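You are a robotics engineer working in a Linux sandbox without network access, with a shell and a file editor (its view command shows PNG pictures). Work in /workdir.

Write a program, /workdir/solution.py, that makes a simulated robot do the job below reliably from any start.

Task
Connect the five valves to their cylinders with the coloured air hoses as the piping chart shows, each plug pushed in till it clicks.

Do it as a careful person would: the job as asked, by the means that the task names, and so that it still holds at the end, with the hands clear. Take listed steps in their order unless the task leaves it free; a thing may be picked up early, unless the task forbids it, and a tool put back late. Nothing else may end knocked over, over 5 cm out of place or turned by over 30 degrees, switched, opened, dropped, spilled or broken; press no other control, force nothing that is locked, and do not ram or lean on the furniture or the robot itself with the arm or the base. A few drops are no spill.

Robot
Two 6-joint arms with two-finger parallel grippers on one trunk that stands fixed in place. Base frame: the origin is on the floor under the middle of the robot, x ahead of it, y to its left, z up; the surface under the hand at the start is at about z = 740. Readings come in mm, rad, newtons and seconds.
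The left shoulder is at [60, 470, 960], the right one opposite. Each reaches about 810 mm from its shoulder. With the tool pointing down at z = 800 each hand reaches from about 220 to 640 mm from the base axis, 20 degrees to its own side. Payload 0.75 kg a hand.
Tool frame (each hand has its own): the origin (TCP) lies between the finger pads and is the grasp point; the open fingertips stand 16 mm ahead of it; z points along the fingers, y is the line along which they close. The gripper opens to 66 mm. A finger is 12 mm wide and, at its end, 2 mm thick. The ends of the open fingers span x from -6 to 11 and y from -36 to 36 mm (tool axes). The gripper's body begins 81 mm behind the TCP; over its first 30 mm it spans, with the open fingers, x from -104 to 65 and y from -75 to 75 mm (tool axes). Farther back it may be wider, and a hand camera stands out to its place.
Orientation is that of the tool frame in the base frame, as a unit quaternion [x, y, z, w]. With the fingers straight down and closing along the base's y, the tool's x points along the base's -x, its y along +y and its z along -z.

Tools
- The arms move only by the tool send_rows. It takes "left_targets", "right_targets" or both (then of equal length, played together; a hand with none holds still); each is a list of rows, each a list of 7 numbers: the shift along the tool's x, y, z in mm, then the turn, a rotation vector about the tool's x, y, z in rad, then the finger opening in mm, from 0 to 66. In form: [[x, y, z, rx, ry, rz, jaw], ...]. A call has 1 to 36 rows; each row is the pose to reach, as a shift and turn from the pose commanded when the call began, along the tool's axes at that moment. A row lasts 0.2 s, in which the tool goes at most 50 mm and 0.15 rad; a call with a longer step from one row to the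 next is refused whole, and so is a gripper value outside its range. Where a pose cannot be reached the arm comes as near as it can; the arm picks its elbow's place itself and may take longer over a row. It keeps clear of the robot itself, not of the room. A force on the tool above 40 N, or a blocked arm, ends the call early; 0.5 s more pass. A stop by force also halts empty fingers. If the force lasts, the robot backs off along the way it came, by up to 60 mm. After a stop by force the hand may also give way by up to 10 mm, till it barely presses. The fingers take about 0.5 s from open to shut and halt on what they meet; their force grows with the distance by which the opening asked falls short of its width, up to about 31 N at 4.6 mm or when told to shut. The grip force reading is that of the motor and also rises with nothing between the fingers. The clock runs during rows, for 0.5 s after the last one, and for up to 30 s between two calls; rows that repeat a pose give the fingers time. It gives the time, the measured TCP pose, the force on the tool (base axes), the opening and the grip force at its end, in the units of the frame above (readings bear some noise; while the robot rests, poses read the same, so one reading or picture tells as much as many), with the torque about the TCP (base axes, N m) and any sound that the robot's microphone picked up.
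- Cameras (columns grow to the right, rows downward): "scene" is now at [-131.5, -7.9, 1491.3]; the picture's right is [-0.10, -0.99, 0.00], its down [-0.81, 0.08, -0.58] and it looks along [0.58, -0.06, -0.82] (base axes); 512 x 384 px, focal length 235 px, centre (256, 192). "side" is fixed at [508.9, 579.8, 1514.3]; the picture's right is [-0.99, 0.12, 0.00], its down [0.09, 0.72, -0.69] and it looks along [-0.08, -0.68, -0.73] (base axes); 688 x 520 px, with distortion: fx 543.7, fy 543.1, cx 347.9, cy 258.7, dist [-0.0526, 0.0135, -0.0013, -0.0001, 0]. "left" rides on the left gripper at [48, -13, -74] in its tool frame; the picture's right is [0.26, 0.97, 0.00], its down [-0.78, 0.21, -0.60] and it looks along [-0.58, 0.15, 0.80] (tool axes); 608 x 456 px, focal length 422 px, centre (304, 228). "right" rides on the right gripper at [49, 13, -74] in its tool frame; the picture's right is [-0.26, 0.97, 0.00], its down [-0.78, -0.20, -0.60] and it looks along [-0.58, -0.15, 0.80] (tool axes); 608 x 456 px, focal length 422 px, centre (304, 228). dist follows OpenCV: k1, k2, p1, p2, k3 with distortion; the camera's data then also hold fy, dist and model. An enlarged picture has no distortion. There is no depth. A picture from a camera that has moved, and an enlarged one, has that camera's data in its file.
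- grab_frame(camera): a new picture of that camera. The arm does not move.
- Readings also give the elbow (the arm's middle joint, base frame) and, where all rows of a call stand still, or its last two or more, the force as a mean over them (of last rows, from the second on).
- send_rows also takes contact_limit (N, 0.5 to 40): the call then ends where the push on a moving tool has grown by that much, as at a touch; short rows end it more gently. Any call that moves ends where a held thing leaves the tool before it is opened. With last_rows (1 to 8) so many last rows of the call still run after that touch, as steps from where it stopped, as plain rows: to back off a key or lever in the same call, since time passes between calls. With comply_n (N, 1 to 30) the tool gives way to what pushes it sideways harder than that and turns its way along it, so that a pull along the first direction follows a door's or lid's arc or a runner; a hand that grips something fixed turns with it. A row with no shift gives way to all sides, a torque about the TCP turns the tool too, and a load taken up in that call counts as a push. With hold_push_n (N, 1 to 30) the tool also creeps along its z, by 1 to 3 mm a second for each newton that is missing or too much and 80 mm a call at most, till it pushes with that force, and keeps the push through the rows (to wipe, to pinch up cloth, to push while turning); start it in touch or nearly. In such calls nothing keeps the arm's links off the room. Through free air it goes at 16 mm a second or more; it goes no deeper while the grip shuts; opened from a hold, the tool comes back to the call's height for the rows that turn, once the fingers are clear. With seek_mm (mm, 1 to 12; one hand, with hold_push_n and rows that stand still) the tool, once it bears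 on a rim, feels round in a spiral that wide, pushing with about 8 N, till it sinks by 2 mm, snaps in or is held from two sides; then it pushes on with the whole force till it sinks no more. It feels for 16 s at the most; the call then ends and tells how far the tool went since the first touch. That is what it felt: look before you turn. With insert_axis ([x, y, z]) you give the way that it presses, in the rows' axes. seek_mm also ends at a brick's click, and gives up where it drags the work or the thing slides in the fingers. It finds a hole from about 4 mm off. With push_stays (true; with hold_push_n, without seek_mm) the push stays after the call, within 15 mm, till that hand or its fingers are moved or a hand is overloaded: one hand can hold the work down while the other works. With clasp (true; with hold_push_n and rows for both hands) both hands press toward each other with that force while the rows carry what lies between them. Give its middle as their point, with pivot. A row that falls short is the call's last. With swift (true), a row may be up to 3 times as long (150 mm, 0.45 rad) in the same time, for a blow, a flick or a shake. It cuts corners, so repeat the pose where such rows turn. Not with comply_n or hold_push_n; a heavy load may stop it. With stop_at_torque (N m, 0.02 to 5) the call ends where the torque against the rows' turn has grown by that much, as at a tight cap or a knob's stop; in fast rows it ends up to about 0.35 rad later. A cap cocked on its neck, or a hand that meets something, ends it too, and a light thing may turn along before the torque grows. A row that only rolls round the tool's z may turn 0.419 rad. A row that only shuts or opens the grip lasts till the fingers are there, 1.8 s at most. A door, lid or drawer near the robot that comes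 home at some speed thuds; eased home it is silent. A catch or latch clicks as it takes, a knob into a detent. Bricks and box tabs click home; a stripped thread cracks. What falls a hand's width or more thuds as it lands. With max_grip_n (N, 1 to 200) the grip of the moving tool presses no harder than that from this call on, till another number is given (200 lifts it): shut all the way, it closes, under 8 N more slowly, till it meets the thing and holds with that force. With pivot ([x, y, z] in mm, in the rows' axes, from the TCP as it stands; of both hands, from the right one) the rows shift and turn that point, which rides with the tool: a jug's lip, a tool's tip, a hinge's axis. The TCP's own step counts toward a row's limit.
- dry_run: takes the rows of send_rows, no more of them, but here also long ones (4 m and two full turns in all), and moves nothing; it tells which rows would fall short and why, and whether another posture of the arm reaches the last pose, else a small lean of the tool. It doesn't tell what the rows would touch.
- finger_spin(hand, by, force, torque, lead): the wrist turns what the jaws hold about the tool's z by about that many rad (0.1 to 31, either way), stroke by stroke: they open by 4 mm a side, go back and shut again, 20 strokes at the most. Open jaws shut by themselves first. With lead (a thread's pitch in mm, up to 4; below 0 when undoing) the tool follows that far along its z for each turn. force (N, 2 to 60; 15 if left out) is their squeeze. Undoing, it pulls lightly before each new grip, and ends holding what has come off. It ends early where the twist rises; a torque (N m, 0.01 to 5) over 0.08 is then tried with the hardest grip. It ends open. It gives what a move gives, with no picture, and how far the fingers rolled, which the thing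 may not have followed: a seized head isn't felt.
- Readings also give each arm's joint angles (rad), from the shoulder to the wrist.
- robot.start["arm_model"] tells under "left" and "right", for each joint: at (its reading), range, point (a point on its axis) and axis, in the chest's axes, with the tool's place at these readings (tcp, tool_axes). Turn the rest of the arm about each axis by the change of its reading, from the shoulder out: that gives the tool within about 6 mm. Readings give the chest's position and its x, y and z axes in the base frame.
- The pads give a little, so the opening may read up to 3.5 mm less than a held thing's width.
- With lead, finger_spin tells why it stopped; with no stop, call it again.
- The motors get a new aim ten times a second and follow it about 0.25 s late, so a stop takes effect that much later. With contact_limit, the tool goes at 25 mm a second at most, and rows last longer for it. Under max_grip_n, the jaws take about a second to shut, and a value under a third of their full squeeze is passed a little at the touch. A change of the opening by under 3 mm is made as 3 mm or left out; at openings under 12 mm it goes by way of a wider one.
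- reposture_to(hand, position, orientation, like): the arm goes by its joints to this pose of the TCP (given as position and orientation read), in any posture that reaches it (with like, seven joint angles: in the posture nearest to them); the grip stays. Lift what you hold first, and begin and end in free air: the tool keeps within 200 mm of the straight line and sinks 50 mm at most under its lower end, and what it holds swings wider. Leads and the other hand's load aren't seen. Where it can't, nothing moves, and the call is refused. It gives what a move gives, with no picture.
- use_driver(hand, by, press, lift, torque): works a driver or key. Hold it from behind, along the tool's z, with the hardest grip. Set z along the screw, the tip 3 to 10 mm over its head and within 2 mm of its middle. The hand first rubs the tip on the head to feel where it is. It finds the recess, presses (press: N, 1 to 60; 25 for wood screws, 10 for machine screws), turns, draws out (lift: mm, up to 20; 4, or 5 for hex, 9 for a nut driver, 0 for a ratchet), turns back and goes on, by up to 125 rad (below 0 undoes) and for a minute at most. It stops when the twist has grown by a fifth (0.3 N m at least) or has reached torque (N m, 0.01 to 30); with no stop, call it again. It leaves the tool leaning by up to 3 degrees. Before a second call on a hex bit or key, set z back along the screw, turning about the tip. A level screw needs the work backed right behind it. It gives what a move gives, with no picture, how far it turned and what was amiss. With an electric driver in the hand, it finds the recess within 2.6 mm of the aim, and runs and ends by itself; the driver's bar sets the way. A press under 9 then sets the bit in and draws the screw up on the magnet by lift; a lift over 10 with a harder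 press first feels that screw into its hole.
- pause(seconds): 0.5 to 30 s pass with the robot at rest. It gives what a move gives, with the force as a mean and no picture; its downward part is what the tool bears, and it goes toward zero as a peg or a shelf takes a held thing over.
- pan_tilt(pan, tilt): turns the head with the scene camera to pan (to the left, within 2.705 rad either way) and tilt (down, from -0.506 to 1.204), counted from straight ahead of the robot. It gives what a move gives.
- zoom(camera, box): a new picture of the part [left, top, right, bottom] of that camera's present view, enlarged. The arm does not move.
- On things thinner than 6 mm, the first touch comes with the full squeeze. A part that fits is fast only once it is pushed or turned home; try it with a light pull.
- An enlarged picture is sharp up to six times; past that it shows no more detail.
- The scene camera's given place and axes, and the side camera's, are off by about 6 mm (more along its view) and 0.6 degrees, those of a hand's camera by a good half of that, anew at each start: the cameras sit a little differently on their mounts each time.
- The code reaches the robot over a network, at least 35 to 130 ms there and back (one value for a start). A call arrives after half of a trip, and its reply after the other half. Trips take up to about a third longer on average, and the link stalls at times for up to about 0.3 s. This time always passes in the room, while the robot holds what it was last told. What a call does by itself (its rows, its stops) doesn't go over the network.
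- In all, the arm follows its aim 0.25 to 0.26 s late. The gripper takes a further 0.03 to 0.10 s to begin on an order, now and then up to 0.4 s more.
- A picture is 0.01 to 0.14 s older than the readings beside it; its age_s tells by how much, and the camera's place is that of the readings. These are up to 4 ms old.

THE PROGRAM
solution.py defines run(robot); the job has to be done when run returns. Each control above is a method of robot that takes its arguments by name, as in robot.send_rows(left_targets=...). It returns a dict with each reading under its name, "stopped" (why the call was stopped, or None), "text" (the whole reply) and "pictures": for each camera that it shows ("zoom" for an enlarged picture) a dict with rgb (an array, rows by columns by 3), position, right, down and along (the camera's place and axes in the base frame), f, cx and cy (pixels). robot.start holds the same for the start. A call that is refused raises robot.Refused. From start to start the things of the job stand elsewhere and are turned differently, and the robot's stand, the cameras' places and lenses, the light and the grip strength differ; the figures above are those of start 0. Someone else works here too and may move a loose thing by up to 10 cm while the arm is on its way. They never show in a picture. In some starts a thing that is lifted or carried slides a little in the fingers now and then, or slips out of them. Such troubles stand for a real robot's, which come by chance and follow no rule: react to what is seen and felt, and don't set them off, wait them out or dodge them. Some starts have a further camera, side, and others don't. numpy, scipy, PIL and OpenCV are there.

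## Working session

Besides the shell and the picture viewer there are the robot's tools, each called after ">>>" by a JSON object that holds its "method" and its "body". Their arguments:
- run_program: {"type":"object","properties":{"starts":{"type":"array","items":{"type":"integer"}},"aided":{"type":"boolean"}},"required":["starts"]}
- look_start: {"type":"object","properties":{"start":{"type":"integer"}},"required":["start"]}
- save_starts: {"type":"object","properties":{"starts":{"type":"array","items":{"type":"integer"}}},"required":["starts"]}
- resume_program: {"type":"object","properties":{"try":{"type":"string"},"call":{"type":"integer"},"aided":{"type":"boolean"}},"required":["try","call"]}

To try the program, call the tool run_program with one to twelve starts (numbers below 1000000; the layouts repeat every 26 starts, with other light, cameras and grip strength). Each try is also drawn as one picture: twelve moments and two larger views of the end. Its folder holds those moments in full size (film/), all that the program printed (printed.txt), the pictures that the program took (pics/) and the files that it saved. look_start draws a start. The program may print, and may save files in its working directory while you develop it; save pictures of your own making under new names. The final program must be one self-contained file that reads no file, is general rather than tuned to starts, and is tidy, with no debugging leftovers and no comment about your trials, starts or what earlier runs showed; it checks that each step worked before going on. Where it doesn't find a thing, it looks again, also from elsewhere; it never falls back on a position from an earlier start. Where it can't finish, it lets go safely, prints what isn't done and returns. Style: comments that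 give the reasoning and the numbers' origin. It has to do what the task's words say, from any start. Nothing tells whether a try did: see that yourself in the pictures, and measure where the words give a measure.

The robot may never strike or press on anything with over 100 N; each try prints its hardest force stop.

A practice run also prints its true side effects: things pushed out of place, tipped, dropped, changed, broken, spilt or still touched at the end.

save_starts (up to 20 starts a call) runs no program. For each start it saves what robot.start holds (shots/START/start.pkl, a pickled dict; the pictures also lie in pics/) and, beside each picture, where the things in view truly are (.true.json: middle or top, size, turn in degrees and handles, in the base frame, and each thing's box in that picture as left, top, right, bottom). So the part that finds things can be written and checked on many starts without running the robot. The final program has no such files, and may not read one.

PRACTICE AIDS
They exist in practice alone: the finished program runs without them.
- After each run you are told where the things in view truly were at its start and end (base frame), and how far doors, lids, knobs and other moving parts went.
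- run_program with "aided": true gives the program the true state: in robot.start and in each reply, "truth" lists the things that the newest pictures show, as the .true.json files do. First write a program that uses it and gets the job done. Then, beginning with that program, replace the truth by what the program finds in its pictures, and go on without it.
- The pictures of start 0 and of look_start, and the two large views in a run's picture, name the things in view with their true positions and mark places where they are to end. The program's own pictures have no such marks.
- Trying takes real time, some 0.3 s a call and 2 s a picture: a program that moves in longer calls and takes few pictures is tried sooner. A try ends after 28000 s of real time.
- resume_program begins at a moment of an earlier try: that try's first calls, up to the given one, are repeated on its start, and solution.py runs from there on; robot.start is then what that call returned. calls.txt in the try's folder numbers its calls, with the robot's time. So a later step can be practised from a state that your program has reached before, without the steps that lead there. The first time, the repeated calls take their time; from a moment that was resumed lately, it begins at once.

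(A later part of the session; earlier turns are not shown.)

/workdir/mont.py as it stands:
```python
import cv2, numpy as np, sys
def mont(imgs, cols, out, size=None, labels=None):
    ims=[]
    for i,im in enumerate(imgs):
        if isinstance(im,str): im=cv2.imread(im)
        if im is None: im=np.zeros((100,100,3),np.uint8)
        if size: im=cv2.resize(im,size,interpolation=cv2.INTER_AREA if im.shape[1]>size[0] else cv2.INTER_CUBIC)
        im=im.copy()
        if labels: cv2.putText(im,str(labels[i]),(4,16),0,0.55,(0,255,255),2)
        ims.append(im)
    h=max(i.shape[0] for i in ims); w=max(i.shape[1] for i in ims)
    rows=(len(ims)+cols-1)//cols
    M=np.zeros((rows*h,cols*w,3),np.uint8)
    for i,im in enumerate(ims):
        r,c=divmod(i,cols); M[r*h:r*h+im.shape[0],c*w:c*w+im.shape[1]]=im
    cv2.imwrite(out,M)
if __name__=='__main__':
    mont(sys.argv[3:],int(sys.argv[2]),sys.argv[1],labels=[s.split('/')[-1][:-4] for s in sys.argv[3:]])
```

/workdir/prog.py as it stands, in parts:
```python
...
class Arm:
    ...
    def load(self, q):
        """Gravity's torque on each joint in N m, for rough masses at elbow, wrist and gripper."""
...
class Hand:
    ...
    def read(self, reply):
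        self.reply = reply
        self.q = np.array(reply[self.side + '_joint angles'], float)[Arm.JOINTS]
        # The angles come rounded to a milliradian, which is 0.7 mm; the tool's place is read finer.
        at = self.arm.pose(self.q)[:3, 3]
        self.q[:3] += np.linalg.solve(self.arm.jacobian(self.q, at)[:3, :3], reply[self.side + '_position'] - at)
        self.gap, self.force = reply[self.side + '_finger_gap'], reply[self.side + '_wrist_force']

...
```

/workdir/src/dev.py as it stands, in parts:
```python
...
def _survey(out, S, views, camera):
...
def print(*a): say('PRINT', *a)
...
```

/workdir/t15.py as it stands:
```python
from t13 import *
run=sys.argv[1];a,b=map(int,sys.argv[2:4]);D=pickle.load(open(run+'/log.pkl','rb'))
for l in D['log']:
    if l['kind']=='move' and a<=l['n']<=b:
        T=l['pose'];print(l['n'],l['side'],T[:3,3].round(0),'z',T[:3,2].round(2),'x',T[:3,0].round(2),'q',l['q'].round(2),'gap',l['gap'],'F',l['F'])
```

>>> {"method": "run_program", "body": {"starts": [1,13,16,19,21,24]}}

```text
start 1: the program ran to its end; ended at 630 s after 367 calls; force stops 1, the hardest at 40 N; side effects: none; picture: runs/027_start1/film.png
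truly, at the start (base frame, mm): red air hose middle [456.0, 38.0, 745.0]; red hose plug middle [477.0, 263.0, 747.0], turned 174.0 degrees; red hose plug middle [456.0, -189.0, 747.0], turned 4.0 degrees; blue air hose middle [302.0, 13.0, 745.0]; blue hose plug middle [289.0, 239.0, 748.0], turned 3.0 degrees; blue hose plug middle [314.0, -213.0, 748.0], turned -177.0 degrees; yellow air hose middle [487.0, -125.0, 745.0]; yellow hose plug middle [478.0, 101.0, 748.0], turned -178.0 degrees; yellow hose plug middle [497.0, -352.0, 748.0], turned -178.0 degrees; black air hose middle [325.0, -86.0, 745.0]; black hose plug middle [320.0, 140.0, 748.0], turned -179.0 degrees; black hose plug middle [330.0, -313.0, 748.0], turned -179.0 degrees; green air hose middle [406.0, -149.0, 745.0]; green hose plug middle [366.0, 74.0, 748.0], turned -172.0 degrees; green hose plug middle [454.0, -371.0, 748.0], turned -166.0 degrees
truly, at the end (base frame, mm): red air hose middle [401.0, 107.0, 767.0]; red hose plug middle [531.0, 54.0, 780.0], turned 88.0 degrees; red hose plug middle [459.0, 164.0, 751.0], turned 25.0 degrees; blue air hose middle [302.0, 14.0, 745.0]; blue hose plug middle [291.0, 240.0, 748.0], turned 4.0 degrees; blue hose plug middle [314.0, -213.0, 748.0], turned -177.0 degrees; yellow air hose middle [417.0, 55.0, 760.0]; yellow hose plug middle [531.0, -30.0, 780.0], turned -89.0 degrees; yellow hose plug middle [531.0, 135.0, 779.0], turned 99.0 degrees; black air hose middle [322.0, -87.0, 745.0]; black hose plug middle [306.0, 140.0, 747.0], turned -175.0 degrees; black hose plug middle [333.0, -313.0, 747.0], turned 2.0 degrees; green air hose middle [407.0, -149.0, 745.0]; green hose plug middle [371.0, 75.0, 747.0], turned -173.0 degrees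; green hose plug middle [457.0, -370.0, 747.0], turned 16.0 degrees; red tape gun middle [459.0, 427.0, 769.0], turned 5.0 degrees
seated 3 steps 14 cpu 73 real 668

start 13: the program ran to its end; ended at 586 s after 346 calls; force stops 2, the hardest at 40 N; side effects: none; picture: runs/027_start13/film.png
truly, at the start (base frame, mm): red air hose middle [472.0, -160.0, 745.0]; red hose plug middle [425.0, 62.0, 748.0], turned 14.0 degrees; red hose plug middle [518.0, -382.0, 748.0], turned -171.0 degrees; blue air hose middle [288.0, 1.0, 745.0]; blue hose plug middle [296.0, 228.0, 748.0], turned -2.0 degrees; blue hose plug middle [279.0, -225.0, 748.0], turned 177.0 degrees; yellow air hose middle [469.0, -51.0, 746.0]; yellow hose plug middle [447.0, 175.0, 747.0], turned -174.0 degrees; yellow hose plug middle [482.0, -276.0, 748.0], turned -9.0 degrees; black air hose middle [333.0, -118.0, 745.0]; black hose plug middle [351.0, 108.0, 748.0], turned 175.0 degrees; black hose plug middle [315.0, -344.0, 748.0], turned 175.0 degrees; green air hose middle [401.0, -30.0, 745.0]; green hose plug middle [404.0, 196.0, 748.0], turned 179.0 degrees; green hose plug middle [398.0, -257.0, 748.0], turned 179.0 degrees
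truly, at the end (base frame, mm): red air hose middle [406.0, 177.0, 763.0]; red hose plug middle [531.0, 54.0, 780.0], turned 91.0 degrees; red hose plug middle [453.0, 345.0, 749.0], turned 166.0 degrees; blue air hose middle [290.0, 5.0, 745.0]; blue hose plug middle [302.0, 232.0, 747.0], turned 179.0 degrees; blue hose plug middle [282.0, -221.0, 747.0], turned -1.0 degrees; yellow air hose middle [374.0, 92.0, 759.0]; yellow hose plug middle [531.0, -30.0, 780.0], turned 88.0 degrees; yellow hose plug middle [356.0, 278.0, 749.0], turned 132.0 degrees; black air hose middle [328.0, -117.0, 745.0]; black hose plug middle [320.0, 110.0, 748.0], turned 7.0 degrees; black hose plug middle [314.0, -342.0, 748.0], turned 175.0 degrees; green air hose middle [414.0, -30.0, 745.0]; green hose plug middle [430.0, 196.0, 747.0], turned 177.0 degrees; green hose plug middle [402.0, -257.0, 747.0], turned -3.0 degrees; red tape gun middle [459.0, 427.0, 769.0], turned 5.0 degrees
seated 2 steps 14 cpu 62 real 613

start 16: the program ran to its end; ended at 746 s after 456 calls; force stops 0; side effects: none; picture: runs/027_start16/film.png
truly, at the start (base frame, mm): red air hose middle [454.0, -60.0, 745.0]; red hose plug middle [457.0, 166.0, 748.0], turned 179.0 degrees; red hose plug middle [452.0, -287.0, 748.0], turned 179.0 degrees; blue air hose middle [248.0, -163.0, 745.0]; blue hose plug middle [234.0, 63.0, 748.0], turned 4.0 degrees; blue hose plug middle [262.0, -389.0, 748.0], turned -177.0 degrees; yellow air hose middle [422.0, -141.0, 745.0]; yellow hose plug middle [401.0, 85.0, 748.0], turned -175.0 degrees; yellow hose plug middle [443.0, -366.0, 748.0], turned -175.0 degrees; black air hose middle [296.0, -94.0, 745.0]; black hose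 plug middle [290.0, 132.0, 748.0], turned -179.0 degrees; black hose plug middle [300.0, -321.0, 748.0], turned -179.0 degrees; green air hose middle [335.0, -150.0, 745.0]; green hose plug middle [328.0, 76.0, 748.0], turned -179.0 degrees; green hose plug middle [342.0, -377.0, 748.0], turned -179.0 degrees; red tape gun middle [409.0, 377.0, 769.0], turned 5.0 degrees
truly, at the end (base frame, mm): red air hose middle [270.0, -10.0, 739.0]; red hose plug middle [481.0, 4.0, 780.0], turned -88.0 degrees; red hose plug middle [127.0, -15.0, 599.0], turned 154.0 degrees; blue air hose middle [259.0, -159.0, 745.0]; blue hose plug middle [239.0, 66.0, 747.0], turned 11.0 degrees; blue hose plug middle [255.0, -386.0, 747.0], turned 178.0 degrees; yellow air hose middle [421.0, -46.0, 745.0]; yellow hose plug middle [347.0, 169.0, 747.0], turned -158.0 degrees; yellow hose plug middle [485.0, -263.0, 747.0], turned 14.0 degrees; black air hose middle [290.0, -98.0, 745.0]; black hose plug middle [287.0, 129.0, 747.0], turned 6.0 degrees; black hose plug middle [272.0, -323.0, 747.0], turned 174.0 degrees; green air hose middle [358.0, -120.0, 770.0]; green hose plug middle [373.0, 29.0, 763.0], turned -79.0 degrees; green hose plug middle [481.0, -164.0, 780.0], turned 90.0 degrees; red tape gun middle [409.0, 377.0, 769.0], turned 5.0 degrees
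seated 2 steps 14 cpu 97 real 826

start 19: the program ran to its end; ended at 705 s after 463 calls; force stops 0; side effects: none; picture: runs/027_start19/film.png
truly, at the start (base frame, mm): red air hose middle [396.0, -140.0, 745.0]; red hose plug middle [416.0, 86.0, 747.0], turned -2.0 degrees; red hose plug middle [369.0, -365.0, 747.0], turned 175.0 degrees; blue air hose middle [293.0, -64.0, 745.0]; blue hose plug middle [278.0, 162.0, 747.0], turned 2.0 degrees; blue hose plug middle [321.0, -289.0, 747.0], turned -164.0 degrees; yellow air hose middle [507.0, 74.0, 745.0]; yellow hose plug middle [503.0, 300.0, 747.0], turned 6.0 degrees; yellow hose plug middle [487.0, -152.0, 747.0], turned 173.0 degrees; black air hose middle [317.0, -130.0, 745.0]; black hose plug middle [351.0, 93.0, 748.0], turned 160.0 degrees; black hose plug middle [278.0, -353.0, 748.0], turned 166.0 degrees; green air hose middle [354.0, 52.0, 747.0]; green hose plug middle [384.0, 274.0, 747.0], turned 0.0 degrees; green hose plug middle [261.0, -148.0, 747.0], turned 148.0 degrees; red tape gun middle [459.0, 427.0, 769.0], turned 5.0 degrees
truly, at the end (base frame, mm): red air hose middle [413.0, -138.0, 745.0]; red hose plug middle [421.0, 88.0, 747.0], turned -178.0 degrees; red hose plug middle [376.0, -360.0, 747.0], turned -16.0 degrees; blue air hose middle [290.0, -59.0, 745.0]; blue hose plug middle [279.0, 167.0, 748.0], turned 180.0 degrees; blue hose plug middle [313.0, -284.0, 748.0], turned -10.0 degrees; yellow air hose middle [417.0, 59.0, 767.0]; yellow hose plug middle [531.0, -30.0, 780.0], turned -90.0 degrees; yellow hose plug middle [531.0, 135.0, 780.0], turned -91.0 degrees; black air hose middle [317.0, -131.0, 745.0]; black hose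 plug middle [355.0, 93.0, 747.0], turned 170.0 degrees; black hose plug middle [283.0, -355.0, 747.0], turned -9.0 degrees; green air hose middle [406.0, -183.0, 782.0]; green hose plug middle [443.0, -239.0, 748.0], turned -125.0 degrees; green hose plug middle [529.0, -114.0, 780.0], turned -90.0 degrees; red tape gun middle [459.0, 427.0, 769.0], turned 5.0 degrees
seated 3 steps 14 cpu 80 real 842

start 21: the program ran to its end; ended at 671 s after 410 calls; force stops 0; side effects: none; picture: runs/027_start21/film.png
truly, at the start (base frame, mm): red air hose middle [437.0, -147.0, 745.0]; red hose plug middle [428.0, 79.0, 748.0], turned -178.0 degrees; red hose plug middle [447.0, -373.0, 748.0], turned -178.0 degrees; blue air hose middle [283.0, 76.0, 745.0]; blue hose plug middle [276.0, 302.0, 748.0], turned 2.0 degrees; blue hose plug middle [289.0, -150.0, 748.0], turned -179.0 degrees; yellow air hose middle [477.0, -17.0, 745.0]; yellow hose plug middle [496.0, 209.0, 748.0], turned 175.0 degrees; yellow hose plug middle [459.0, -243.0, 748.0], turned 175.0 degrees; black air hose middle [348.0, -38.0, 745.0]; black hose plug middle [353.0, 189.0, 748.0], turned 178.0 degrees; black hose plug middle [343.0, -264.0, 748.0], turned 178.0 degrees; green air hose middle [405.0, -54.0, 745.0]; green hose plug middle [411.0, 173.0, 748.0], turned 178.0 degrees; green hose plug middle [399.0, -280.0, 748.0], turned 178.0 degrees
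truly, at the end (base frame, mm): red air hose middle [443.0, 63.0, 755.0]; red hose plug middle [366.0, 273.0, 747.0], turned -169.0 degrees; red hose plug middle [535.0, -139.0, 749.0], turned -18.0 degrees; blue air hose middle [279.0, 79.0, 745.0]; blue hose plug middle [276.0, 306.0, 748.0], turned 5.0 degrees; blue hose plug middle [266.0, -147.0, 748.0], turned 174.0 degrees; yellow air hose middle [418.0, 59.0, 761.0]; yellow hose plug middle [531.0, -30.0, 780.0], turned 90.0 degrees; yellow hose plug middle [531.0, 135.0, 780.0], turned 91.0 degrees; black air hose middle [335.0, -31.0, 745.0]; black hose plug middle [319.0, 194.0, 747.0], turned 8.0 degrees; black hose plug middle [319.0, -256.0, 747.0], turned 172.0 degrees; green air hose middle [413.0, -89.0, 764.0]; green hose plug middle [521.0, -82.0, 750.0], turned 157.0 degrees; green hose plug middle [531.0, -114.0, 780.0], turned 90.0 degrees; red tape gun middle [458.0, 427.0, 769.0], turned 5.0 degrees
seated 3 steps 14 cpu 75 real 738

start 24: the program ran to its end; ended at 809 s after 478 calls; force stops 2, the hardest at 51 N; side effects: blue hose a on the floor; picture: runs/027_start24/film.png
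truly, at the start (base frame, mm): red air hose middle [447.0, -127.0, 745.0]; red hose plug middle [398.0, 94.0, 748.0], turned -166.0 degrees; red hose plug middle [479.0, -351.0, 748.0], turned 8.0 degrees; blue air hose middle [283.0, -97.0, 745.0]; blue hose plug middle [290.0, 130.0, 748.0], turned -2.0 degrees; blue hose plug middle [276.0, -323.0, 748.0], turned 178.0 degrees; yellow air hose middle [477.0, -30.0, 745.0]; yellow hose plug middle [444.0, 194.0, 748.0], turned -31.0 degrees; yellow hose plug middle [507.0, -254.0, 748.0], turned -172.0 degrees; black air hose middle [337.0, -139.0, 745.0]; black hose plug middle [341.0, 88.0, 748.0], turned 179.0 degrees; black hose plug middle [333.0, -365.0, 748.0], turned 179.0 degrees; green air hose middle [433.0, 45.0, 746.0]; green hose plug middle [478.0, 267.0, 747.0], turned -11.0 degrees; green hose plug middle [379.0, -175.0, 747.0], turned 166.0 degrees
truly, at the end (base frame, mm): red air hose middle [318.0, 65.0, 739.0]; red hose plug middle [531.0, 54.0, 780.0], turned 87.0 degrees; red hose plug middle [174.0, 73.0, 598.0], turned -162.0 degrees; blue air hose middle [208.0, -181.0, 33.0]; blue hose plug middle [243.0, -402.0, 7.0], turned 11.0 degrees; yellow air hose middle [417.0, 56.0, 761.0]; yellow hose plug middle [531.0, -30.0, 780.0], turned -91.0 degrees; yellow hose plug middle [531.0, 135.0, 780.0], turned 91.0 degrees; black air hose middle [344.0, -139.0, 745.0]; black hose plug middle [321.0, 84.0, 747.0], turned 12.0 degrees; black hose plug middle [316.0, -360.0, 747.0], turned 166.0 degrees; green air hose middle [417.0, -174.0, 771.0]; green hose plug middle [531.0, -114.0, 780.0], turned -90.0 degrees; green hose plug middle [531.0, -260.0, 780.0], turned -90.0 degrees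; red tape gun middle [459.0, 427.0, 769.0], turned 5.0 degrees; brown carton back bottom flap middle [344.0, 660.0, 751.0], turned to 0.0 degrees (shut 90.0, open 0.0)
truly, parts that move: brown carton back bottom flap turns from 90 (shut) to 0 (open) degrees: 0 at the start, 0 to 0 on the way, 0 at the end
seated 5 steps 14 cpu 73 real 1143
```

```bash
cd /workdir && ./sum.sh runs/027_start{1,13,16} | cut -c1-140
```

```text
== runs/027_start1
31 L yellow C [-63 129] 97 l0 r-18 cr 0.00 c74 LAY [-115 249] 97 
51 L yellow C [-122 248] 98 l40 r-12 cr 0.00 c35 PLUG far [-150 340] + OK
100 L yellow C [-222 317] 86 l0 r0 back cr 0.00 c0 LAY [-272 155] 125 
120 L yellow L2 [-275 36] 174 l15 r0 back BARE cr 0.00 c-21 LAY [-175 151] 80 SWING
143 L yellow L2 [-93 308] 60 l40 r0 cr 0.00 c-200 PLUG x + OK
201 L red A [-63 293] 83 l40 r-12 cr 0.00 c118 PLUG far [-130 354] + OK
249 L red A [-179 408] 72 l40 r18 cr 0.00 c0 LAY [-272 264] 125 
270 L red L1 [-277 118] 174 l0 r0 BARE cr 0.00 c-26 STOP !stopped in row 1 (left hand): the force on th
287 L red L1 [-275 122] 173 l0 r0 BARE cr 0.00 c29 LAY [-175 235] 80 SWING
312 L red L1 [-78 197] 75 l40 r-12 cr 0.00 c-177 !it is not where it was
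323 L red L1 [-78 197] 76 l20 r0 cr 0.00 c-94 !it is not where it was
334 L red L1 [-78 197] 76 l40 r-24 cr 0.00 c-21 !it is not where it was
345 L red L1 [-78 197] 75 l20 r0 cr 0.00 c61 !it is not where it was
356 L red L1 [-78 197] 75 l40 r-24 cr 0.00 c134 !it is not where it was
== runs/027_start13
31 L red A [-115 90] 106 l0 r0 cr 0.21 c118 LAY [-193 250] 106 
51 L yellow C [-93 205] 96 l20 r0 cr 0.00 c173 LAY [-115 285] 96 
73 L yellow C [-119 288] 97 l40 r0 cr 0.00 c29 PLUG far [-150 340] + OK
123 L yellow C [-134 324] 67 l0 r0 back cr 0.00 c0 LAY [-272 155] 125 
143 L yellow L2 [-238 19] 168 l15 r0 back BARE cr 0.00 c-7 STOP !stopped in row 1 (left hand): the force on th
159 L yellow L2 [-197 16] -180 l15 r0 back BARE cr 0.00 c29 !the fingers shut to 1 mm
175 L yellow L2 [-238 23] 168 l15 r0 back BARE cr 0.00 c48 !the fingers shut to 2 mm
191 L yellow L2 [-277 28] 179 l15 r0 back BARE cr 0.37 c121 LAY [-175 151] 80 SWING
214 L yellow L2 [-47 250] -13 l40 r0 cr 0.00 c-88 STOP !stopped in row 1 (left hand): the force on th
232 L yellow L2 [-48 252] -28 l40 r12 cr 0.00 c22 !it is not where it was
243 L yellow L2 [-48 252] -28 l40 r18 cr 0.00 c95 !it is not where it was
254 L red A [-185 247] 114 l40 r0 cr 0.00 c132 PLUG far [-130 354] + OK
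301 L red A [-121 375] 57 l0 r-18 back cr 0.00 c0 LAY [-272 264] 125 
321 L red L1 [-277 109] 176 l0 r0 BARE cr 0.00 c-26 LAY [-175 235] 80 SWING
== runs/027_start16
31 L red A [-33 245] 90 l0 r36 back cr 0.00 c-36 LAY [-115 245] 90 
53 L red A [-117 247] 96 l40 r-12 cr 0.00 c17 PLUG far [-130 354] x + OK
120 L red A [-214 402] 85 l40 r18 cr 1.00 c0 LAY [-272 239] 125 
141 L red L1 [-243 67] -172 l0 r0 BARE cr 0.00 c-12 LAY [-169 203] 80 SWING !out of reach LAY [-243 65] -171 
163 L red L1 [-244 67] -174 l0 r0 BARE cr 0.00 c43 !the fingers shut to 1 mm
181 L red L1 [-244 67] -174 l0 r0 BARE cr 0.00 c98 !the fingers shut to 1 mm
197 L red L1 [-194 74] -168 l0 r0 BARE cr 0.42 c155 !the fingers shut to 0 mm
215 R green E [-148 -296] -88 l40 r0 cr 0.00 c160 PLUG far [-150 -424] + OK
262 R green E [-167 -409] -70 l20 r-18 cr 0.00 c0 LAY [-272 -264] -125 
282 R green L4 [-243 -131] -167 l15 r0 BARE cr 0.00 c-17 LAY [-173 -207] -80 SWING <heard: pop>
308 R green E [-55 -260] -27 l40 r0 cr 0.00 c-26 PLUG far [-150 -424] + + + OK
393 R green L4 [-47 1] 91 l0 r-18 cr 0.58 c-76 LAY [-115 121] 91 
418 R green L4 [-98 59] 95 l0 r0 BARE cr 0.00 c-73 !the fingers shut to 0 mm
436 L yellow C [-86 160] 117 l20 r0 back cr 0.00 c-42 LAY [-141 240] 92 
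```

```bash
cd /workdir && python3 mont.py v/a.png 3 $(ls runs/027_start16/d*_survey.jpg | tail -n +2 | head -15)
```

```text
(no output)
```

View /workdir/v/a.png

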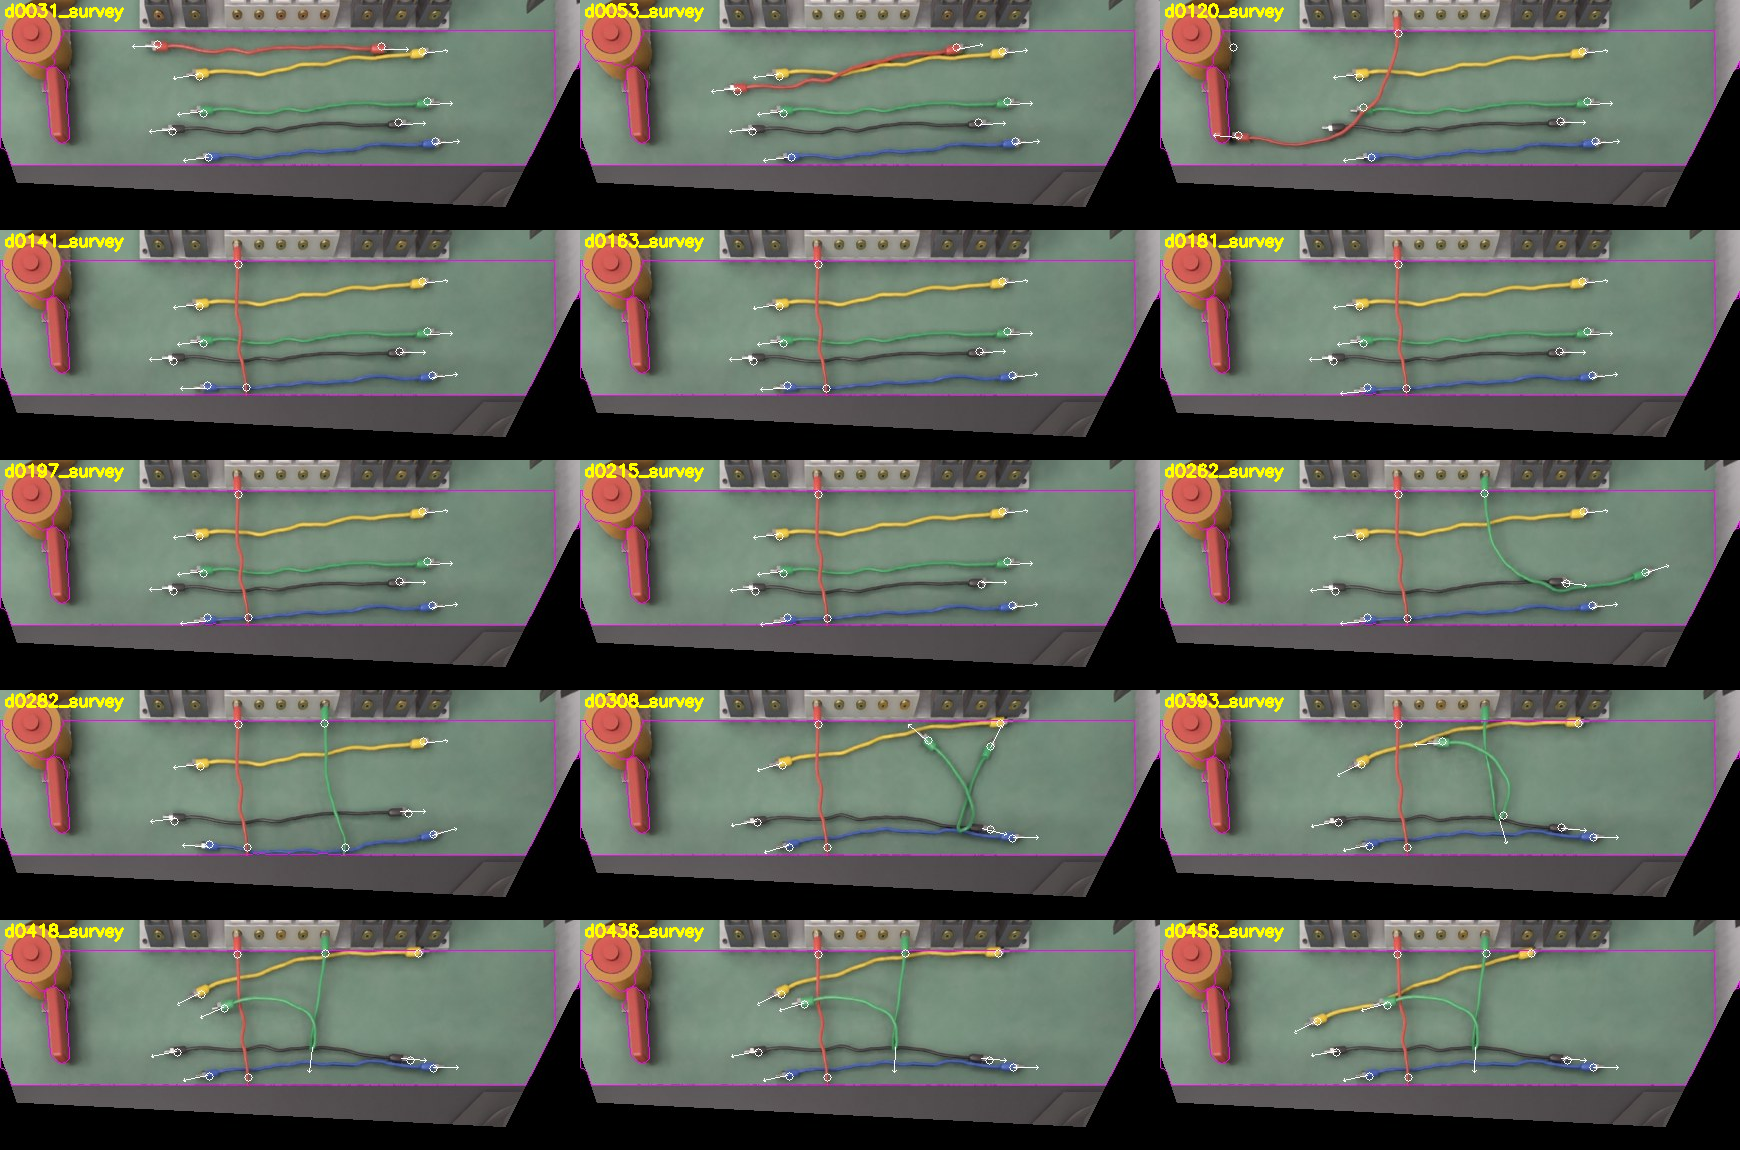

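```bash
cd /workdir && ./sum.sh runs/027_start{19,21,24} | cut -c1-140; python3 - <<'E'
import re,glob,cv2
from mont import mont
ims=[];lab=[]
for s in (1,13,19,21,24):
    run='runs/027_start%d'%s;S=sorted(glob.glob(run+'/d*_survey.jpg'));N=[int(p.split('/d')[-1][:4]) for p in S]
    for m in re.finditer(r'\[(\d+) \d+s\] LAY.*SWING',open(run+'/dev.txt').read()):
        n=int(m.group(1));k=next((i for i,x in enumerate(N) if x>n),None)
        if k: ims+=[cv2.imread(S[i])[:200,:480] for i in (k-1,k)];lab+=['%d:%d'%(s,N[i]) for i in (k-1,k)]
mont(ims,4,'v/a.png',labels=lab)
E
```

```text
== runs/027_start19
31 L yellow C [-37 328] 95 l0 r0 cr 0.00 c-61 LAY [-115 328] 95 
51 L yellow C [-117 327] 93 l40 r0 cr 0.00 c27 PLUG far [-185 335] x + OK
117 L yellow C [-207 324] 86 l0 r0 back cr 0.00 c0 LAY [-272 155] 125 
137 L yellow L2 [-237 18] 169 l15 r0 back BARE cr 0.00 c-6 !the fingers shut to 2 mm
153 L yellow L2 [-238 19] 169 l15 r0 back BARE cr 0.00 c49 !the fingers shut to 2 mm
169 L yellow L2 [-237 21] 168 l15 r0 back BARE cr 0.00 c104 !the fingers shut to 2 mm
185 L yellow L2 [-287 29] 176 l0 r0 back BARE cr 0.00 c31 LAY [-175 161] 80 SWING
208 L yellow L2 [-90 309] 65 l40 r0 cr 0.00 c-100 PLUG + OK
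247 R green E [-272 -114] -123 l40 r-12 cr 0.00 c221 PLUG far [-150 -424] x + OK
314 R green E [-177 -416] -75 l20 r0 cr 0.00 c0 LAY [-272 -264] -125 
334 R green L4 [-278 -121] 179 l15 r0 BARE cr 0.00 c-27 LAY [-175 -238] -80 SWING
359 R green L4 [-76 -81] 26 l40 r-12 cr 0.00 c-180 PLUG x STOP !the port is out of reach with this grip LAY [-75 -82] 24 
429 R green L4 [-141 -160] -96 l20 r0 cr 1.00 c-70 !something is in the way of a finger
446 R green L4 [-137 -174] -99 l40 r12 cr 1.00 c0 !something is in the way of a finger
== runs/027_start21
31 L yellow C [-45 236] 86 l40 r-24 cr 0.00 c76 PLUG far [-150 340] + OK
80 L yellow C [-179 340] 80 l0 r0 back cr 0.00 c0 LAY [-272 155] 125 
100 L yellow L2 [-285 35] 180 l0 r0 back BARE cr 0.00 c-19 LAY [-175 161] 80 SWING
123 L yellow L2 [-85 302] 52 l40 r0 cr 0.00 c-200 PLUG + OK
163 R green E [-145 -250] -92 l40 r0 cr 0.00 c139 PLUG far [-150 -424] x + OK
229 R green E [-187 -410] -78 l20 r0 cr 0.00 c0 LAY [-272 -264] -125 
249 R green L4 [-260 -141] -176 l15 r0 BARE cr 0.00 c-26 LAY [-175 -224] -80 SWING <heard: pop>
276 R green E [-54 -325] -40 l40 r0 cr 0.00 c-9 PLUG far [-150 -424] + OK
324 R green L4 [-20 -105] -42 l40 r12 cr 0.56 c-115 !it is not where it was
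335 R green L4 [-20 -105] -42 l40 r18 cr 0.56 c-80 !it is not where it was
346 L red A [-101 102] 125 l20 r0 back cr 0.00 c-63 LAY [-115 262] 100 
366 L red A [-124 260] 120 l0 r0 cr 0.00 c-157 LAY [-167 300] 95 
388 R green L4 [-19 -51] 32 l40 r-12 cr 0.00 c-138 !it is not where it was
399 R green L4 [-19 -51] 33 l40 r-12 cr 0.00 c-31 !it is not where it was
== runs/027_start24
31 R green E [-161 -143] -102 l20 r0 cr 0.00 c154 LAY [-167 -183] -102 
51 L yellow C [-99 223] 104 l0 r0 cr 0.19 c134 LAY [-141 263] 104 
71 L yellow C [-142 258] 103 l40 r0 cr 0.00 c34 PLUG far [-150 340] + OK
119 L yellow C [-181 324] 77 l0 r0 back cr 0.00 c0 LAY [-272 155] 125 
139 L yellow L2 [-255 25] 169 l15 r0 back BARE cr 0.00 c-15 LAY [-175 128] 80 SWING <heard: thud, thud, thud, thud>
162 L yellow L2 [-144 327] 75 l40 r0 cr 0.00 c-200 PLUG + OK
204 R green E [-170 -186] -104 l40 r0 cr 0.00 c116 PLUG far [-150 -424] + OK
253 R green E [-166 -416] -72 l0 r0 cr 0.00 c0 LAY [-272 -264] -125 
273 R green L4 [-267 -127] -180 l15 r0 BARE cr 0.00 c-28 LAY [-175 -228] -80 SWING STOP STOP <heard: pop, thud>
300 R green E [-159 -151] 64 l40 r0 cr 0.00 c22 PLUG far [-150 -424] + OK
347 R green L4 [-121 -321] -77 l40 r0 cr 0.00 c-199 PLUG + OK
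387 L red A [-134 124] 107 l0 r0 cr 0.00 c171 LAY [-193 244] 107 
408 L red A [-197 246] 110 l40 r0 cr 0.00 c30 PLUG far [-130 354] + OK
457 L red A [-192 407] 78 l40 r18 cr 0.00 c0 LAY [-272 289] 125 
```

View /workdir/v/a.png

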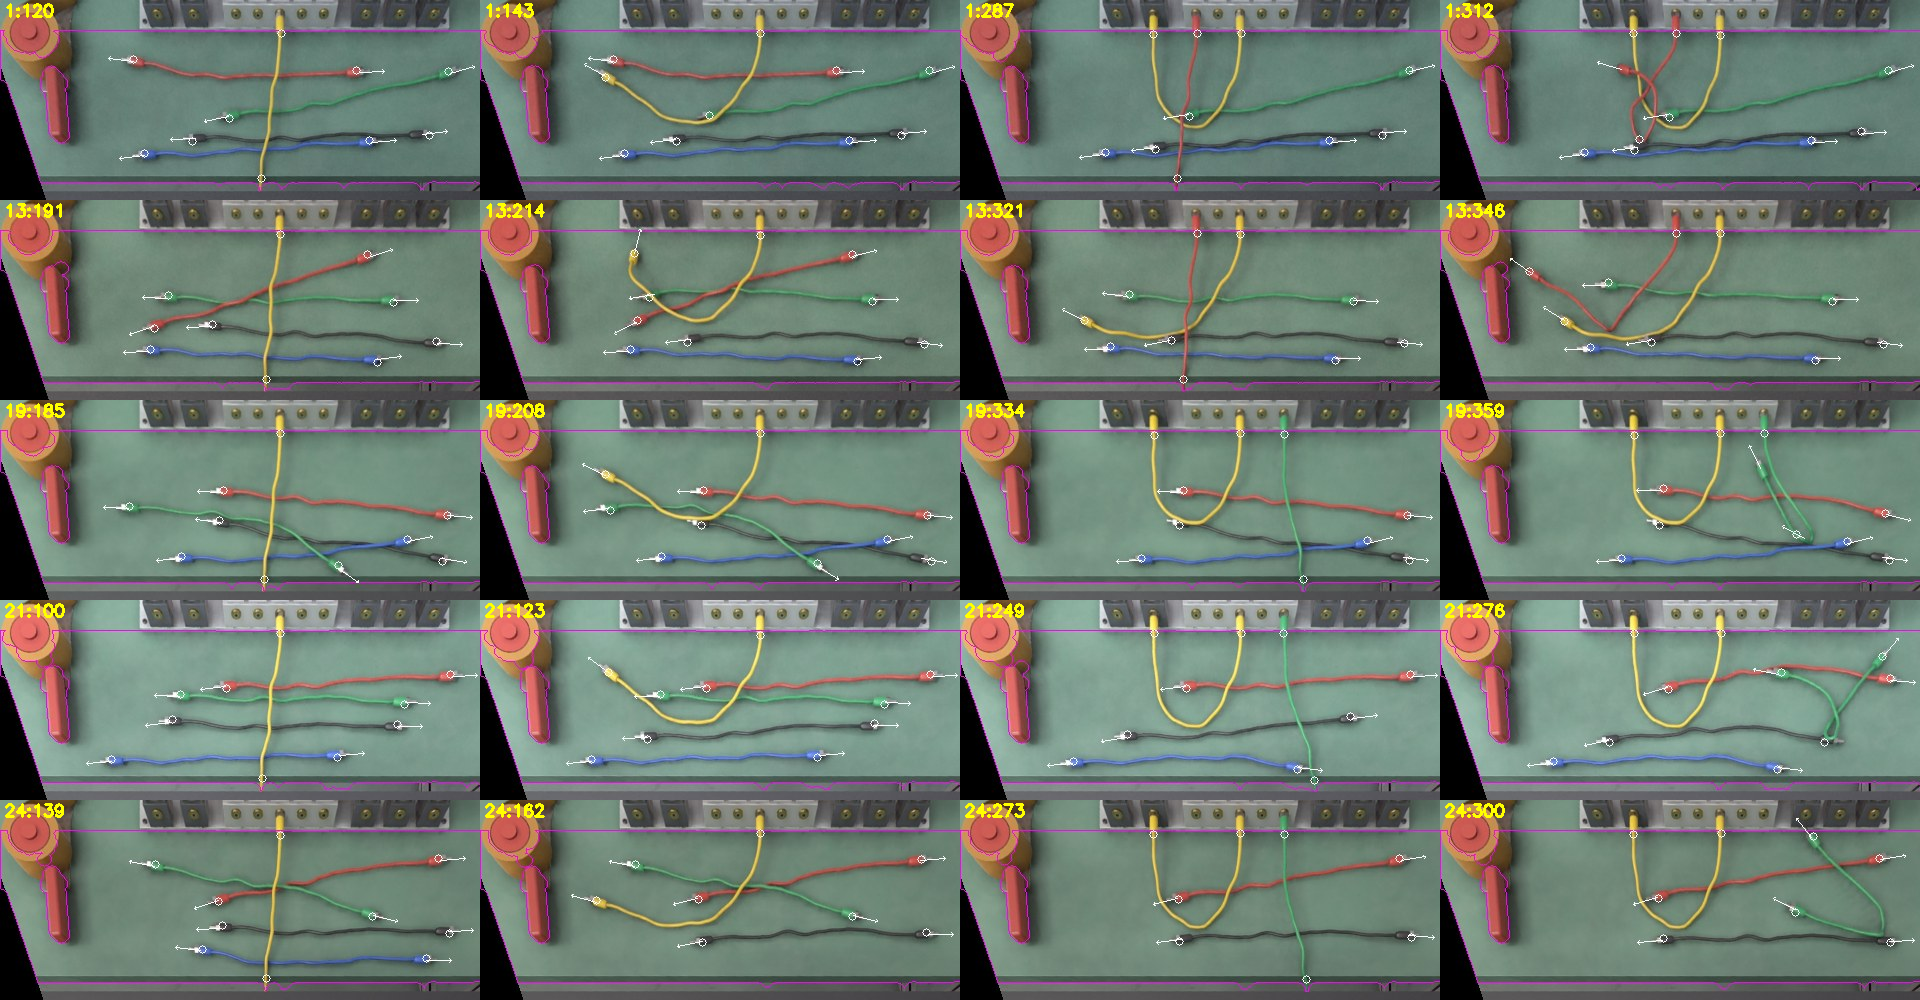

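```bash
cd /workdir && python3 t15.py runs/027_start21 256 270 | cut -c1-25,75-150;  python3 t15.py runs/027_start19 138 150 | cut -c1-25,75-150; awk -F'[][ ]' '$2>=137 && $2<=153' runs/027_start19/dev.txt | cut -c1-150; python3 mont.py v/a.png 3 runs/027_start19/d01{39,41,87,89}_spot.jpg runs/027_start16/d016{5,7}_spot.jpg; python3 -c "
import pickle;s=pickle.load(open('shots/0/start.pkl','rb'));print(s['arm_model']['left']['range'])"
```

```text
256 right [-253. -138.   q [ 0.91  0.59  1.76  0.02  1.04 -2.88] gap 27.3 F [1.5, 1.4, 1.8]
257 right [-254. -139.  -q [ 0.91  0.61  1.76  0.02  1.02 -2.88] gap 27.3 F [-0.5, -1.5, 3.1]
258 right [-252. -139.  -q [ 0.91  0.63  1.75  0.02  1.02 -2.89] gap 27.3 F [-3.6, -5.9, 2.9]
259 right [-251. -138.  -q [ 0.91  0.64  1.75  0.02  1.02 -2.88] gap 27.6 F [-7.5, -8.8, 9.8]
260 right [-250. -138.  -q [ 0.91  0.64  1.74  0.02  1.02 -2.88] gap 2.9 F [-7.0, -7.4, 8.2]
261 right [-250. -139.   q [ 0.91  0.54  1.74  0.02  1.12 -2.87] gap 2.9 F [2.8, 3.0, -6.2]
262 right [-164. -121.  1q [ 0.76  0.52  1.29  0.08  1.55 -2.55] gap 2.9 F [-0.8, 0.4, -5.0]
265 right [-140. -144.  1q [ 0.79  0.56  1.22 -0.17  1.62  2.79] gap 2.6 F [-0.4, -0.9, 0.1]
266 right [-126. -176.  1q [ 0.78  0.45  1.41 -0.32  1.44  2.14] gap 2.9 F [8.2, 8.3, -0.9]
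267 right [-158. -206.   q [ 0.78  0.46  1.77 -0.35  1.07  2.24] gap 2.9 F [1.1, 0.4, 3.1]
268 right [-178. -219.  -q [ 0.79  0.54  1.89 -0.38  0.89  2.3 ] gap 2.9 F [0.9, 0.6, 2.3]
269 right [-179. -219.  -q [ 0.79  0.55  1.89 -0.38  0.88  2.3 ] gap 2.9 F [-3.5, -1.7, 6.3]
270 right [-177. -219.  -q [ 0.79  0.56  1.88 -0.38  0.88  2.3 ] gap 2.9 F [-8.3, -6.9, 14.6]
138 left [-264.   25.   3 [ 1.26  0.69  1.41 -0.36  0.92  1.16] gap 40.3 F [-1.1, 4.1, 2.0]
140 left [-234.   22.   - [ 1.21  0.79  1.35 -0.36  0.86  1.09] gap 27.1 F [-3.4, 10.0, 3.1]
142 left [-228.   17.   - [ 1.2   0.82  1.31 -0.35  0.86  1.08] gap 27.1 F [-4.7, 9.0, 3.5]
143 left [-228.   15.  -1 [ 1.2   0.83  1.31 -0.35  0.84  1.08] gap 27.1 F [-1.0, 1.3, 2.4]
144 left [-228.   16.  -1 [ 1.2   0.84  1.32 -0.36  0.82  1.09] gap 27.1 F [0.8, -1.0, 3.5]
145 left [-229.   17.  -2 [ 1.2   0.84  1.34 -0.36  0.8   1.1 ] gap 27.4 F [0.0, -3.9, 6.8]
146 left [-227.   20.  -2 [ 1.2   0.84  1.34 -0.37  0.81  1.1 ] gap 2.0 F [-0.7, 0.7, 11.3]
147 left [-227.   20.  -2 [ 1.2   0.84  1.34 -0.37  0.81  1.09] gap 1.7 F [-2.9, 8.3, 0.5]
148 left [-226.   20.  -2 [ 1.2   0.84  1.34 -0.37  0.81  1.1 ] gap 54.8 F [0.0, 0.6, 0.1]
149 left [-235.   19.   2 [ 1.21  0.75  1.35 -0.35  0.89  1.08] gap 54.8 F [4.3, -11.8, -5.2]
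150 left [-208.  456.  22 [ 0.14 -0.38  2.16  0.01  1.19 -0.04] gap 54.8 F [0.1, 0.4, -4.9]
[137 211s] TAKE left yellow LANE 2 [-237.6   18.6  -31.3] yaw 169 pitch 0.0 lean 15 roll 0 back BARE crowd 0.00 cost -6
[139 218s]  spot [-237.3   20.1  -31.3] yaw 168 pitch 0.0 moved [0.3 1.4 0. ]
[141 220s]  spot [-237.4   19.8  -31.3] yaw 168 pitch 0.0 moved [-0.1 -0.3  0. ]
[146 225s] PRINT Setback with the yellow hose for LANE 2: the fingers shut to 2 mm
[153 234s] TAKE left yellow LANE 2 [-238.    19.6  -31.3] yaw 169 pitch 0.0 lean 15 roll 0 back BARE crowd 0.00 cost 49
[[-3.05433, 3.05433], [-1.81514, 1.22173], [0.0, 0.0], [0.03491, 3.10669], [-3.05433, 3.05433], [-1.8326, 2.19911], [-3.05433, 3.05433]]
```

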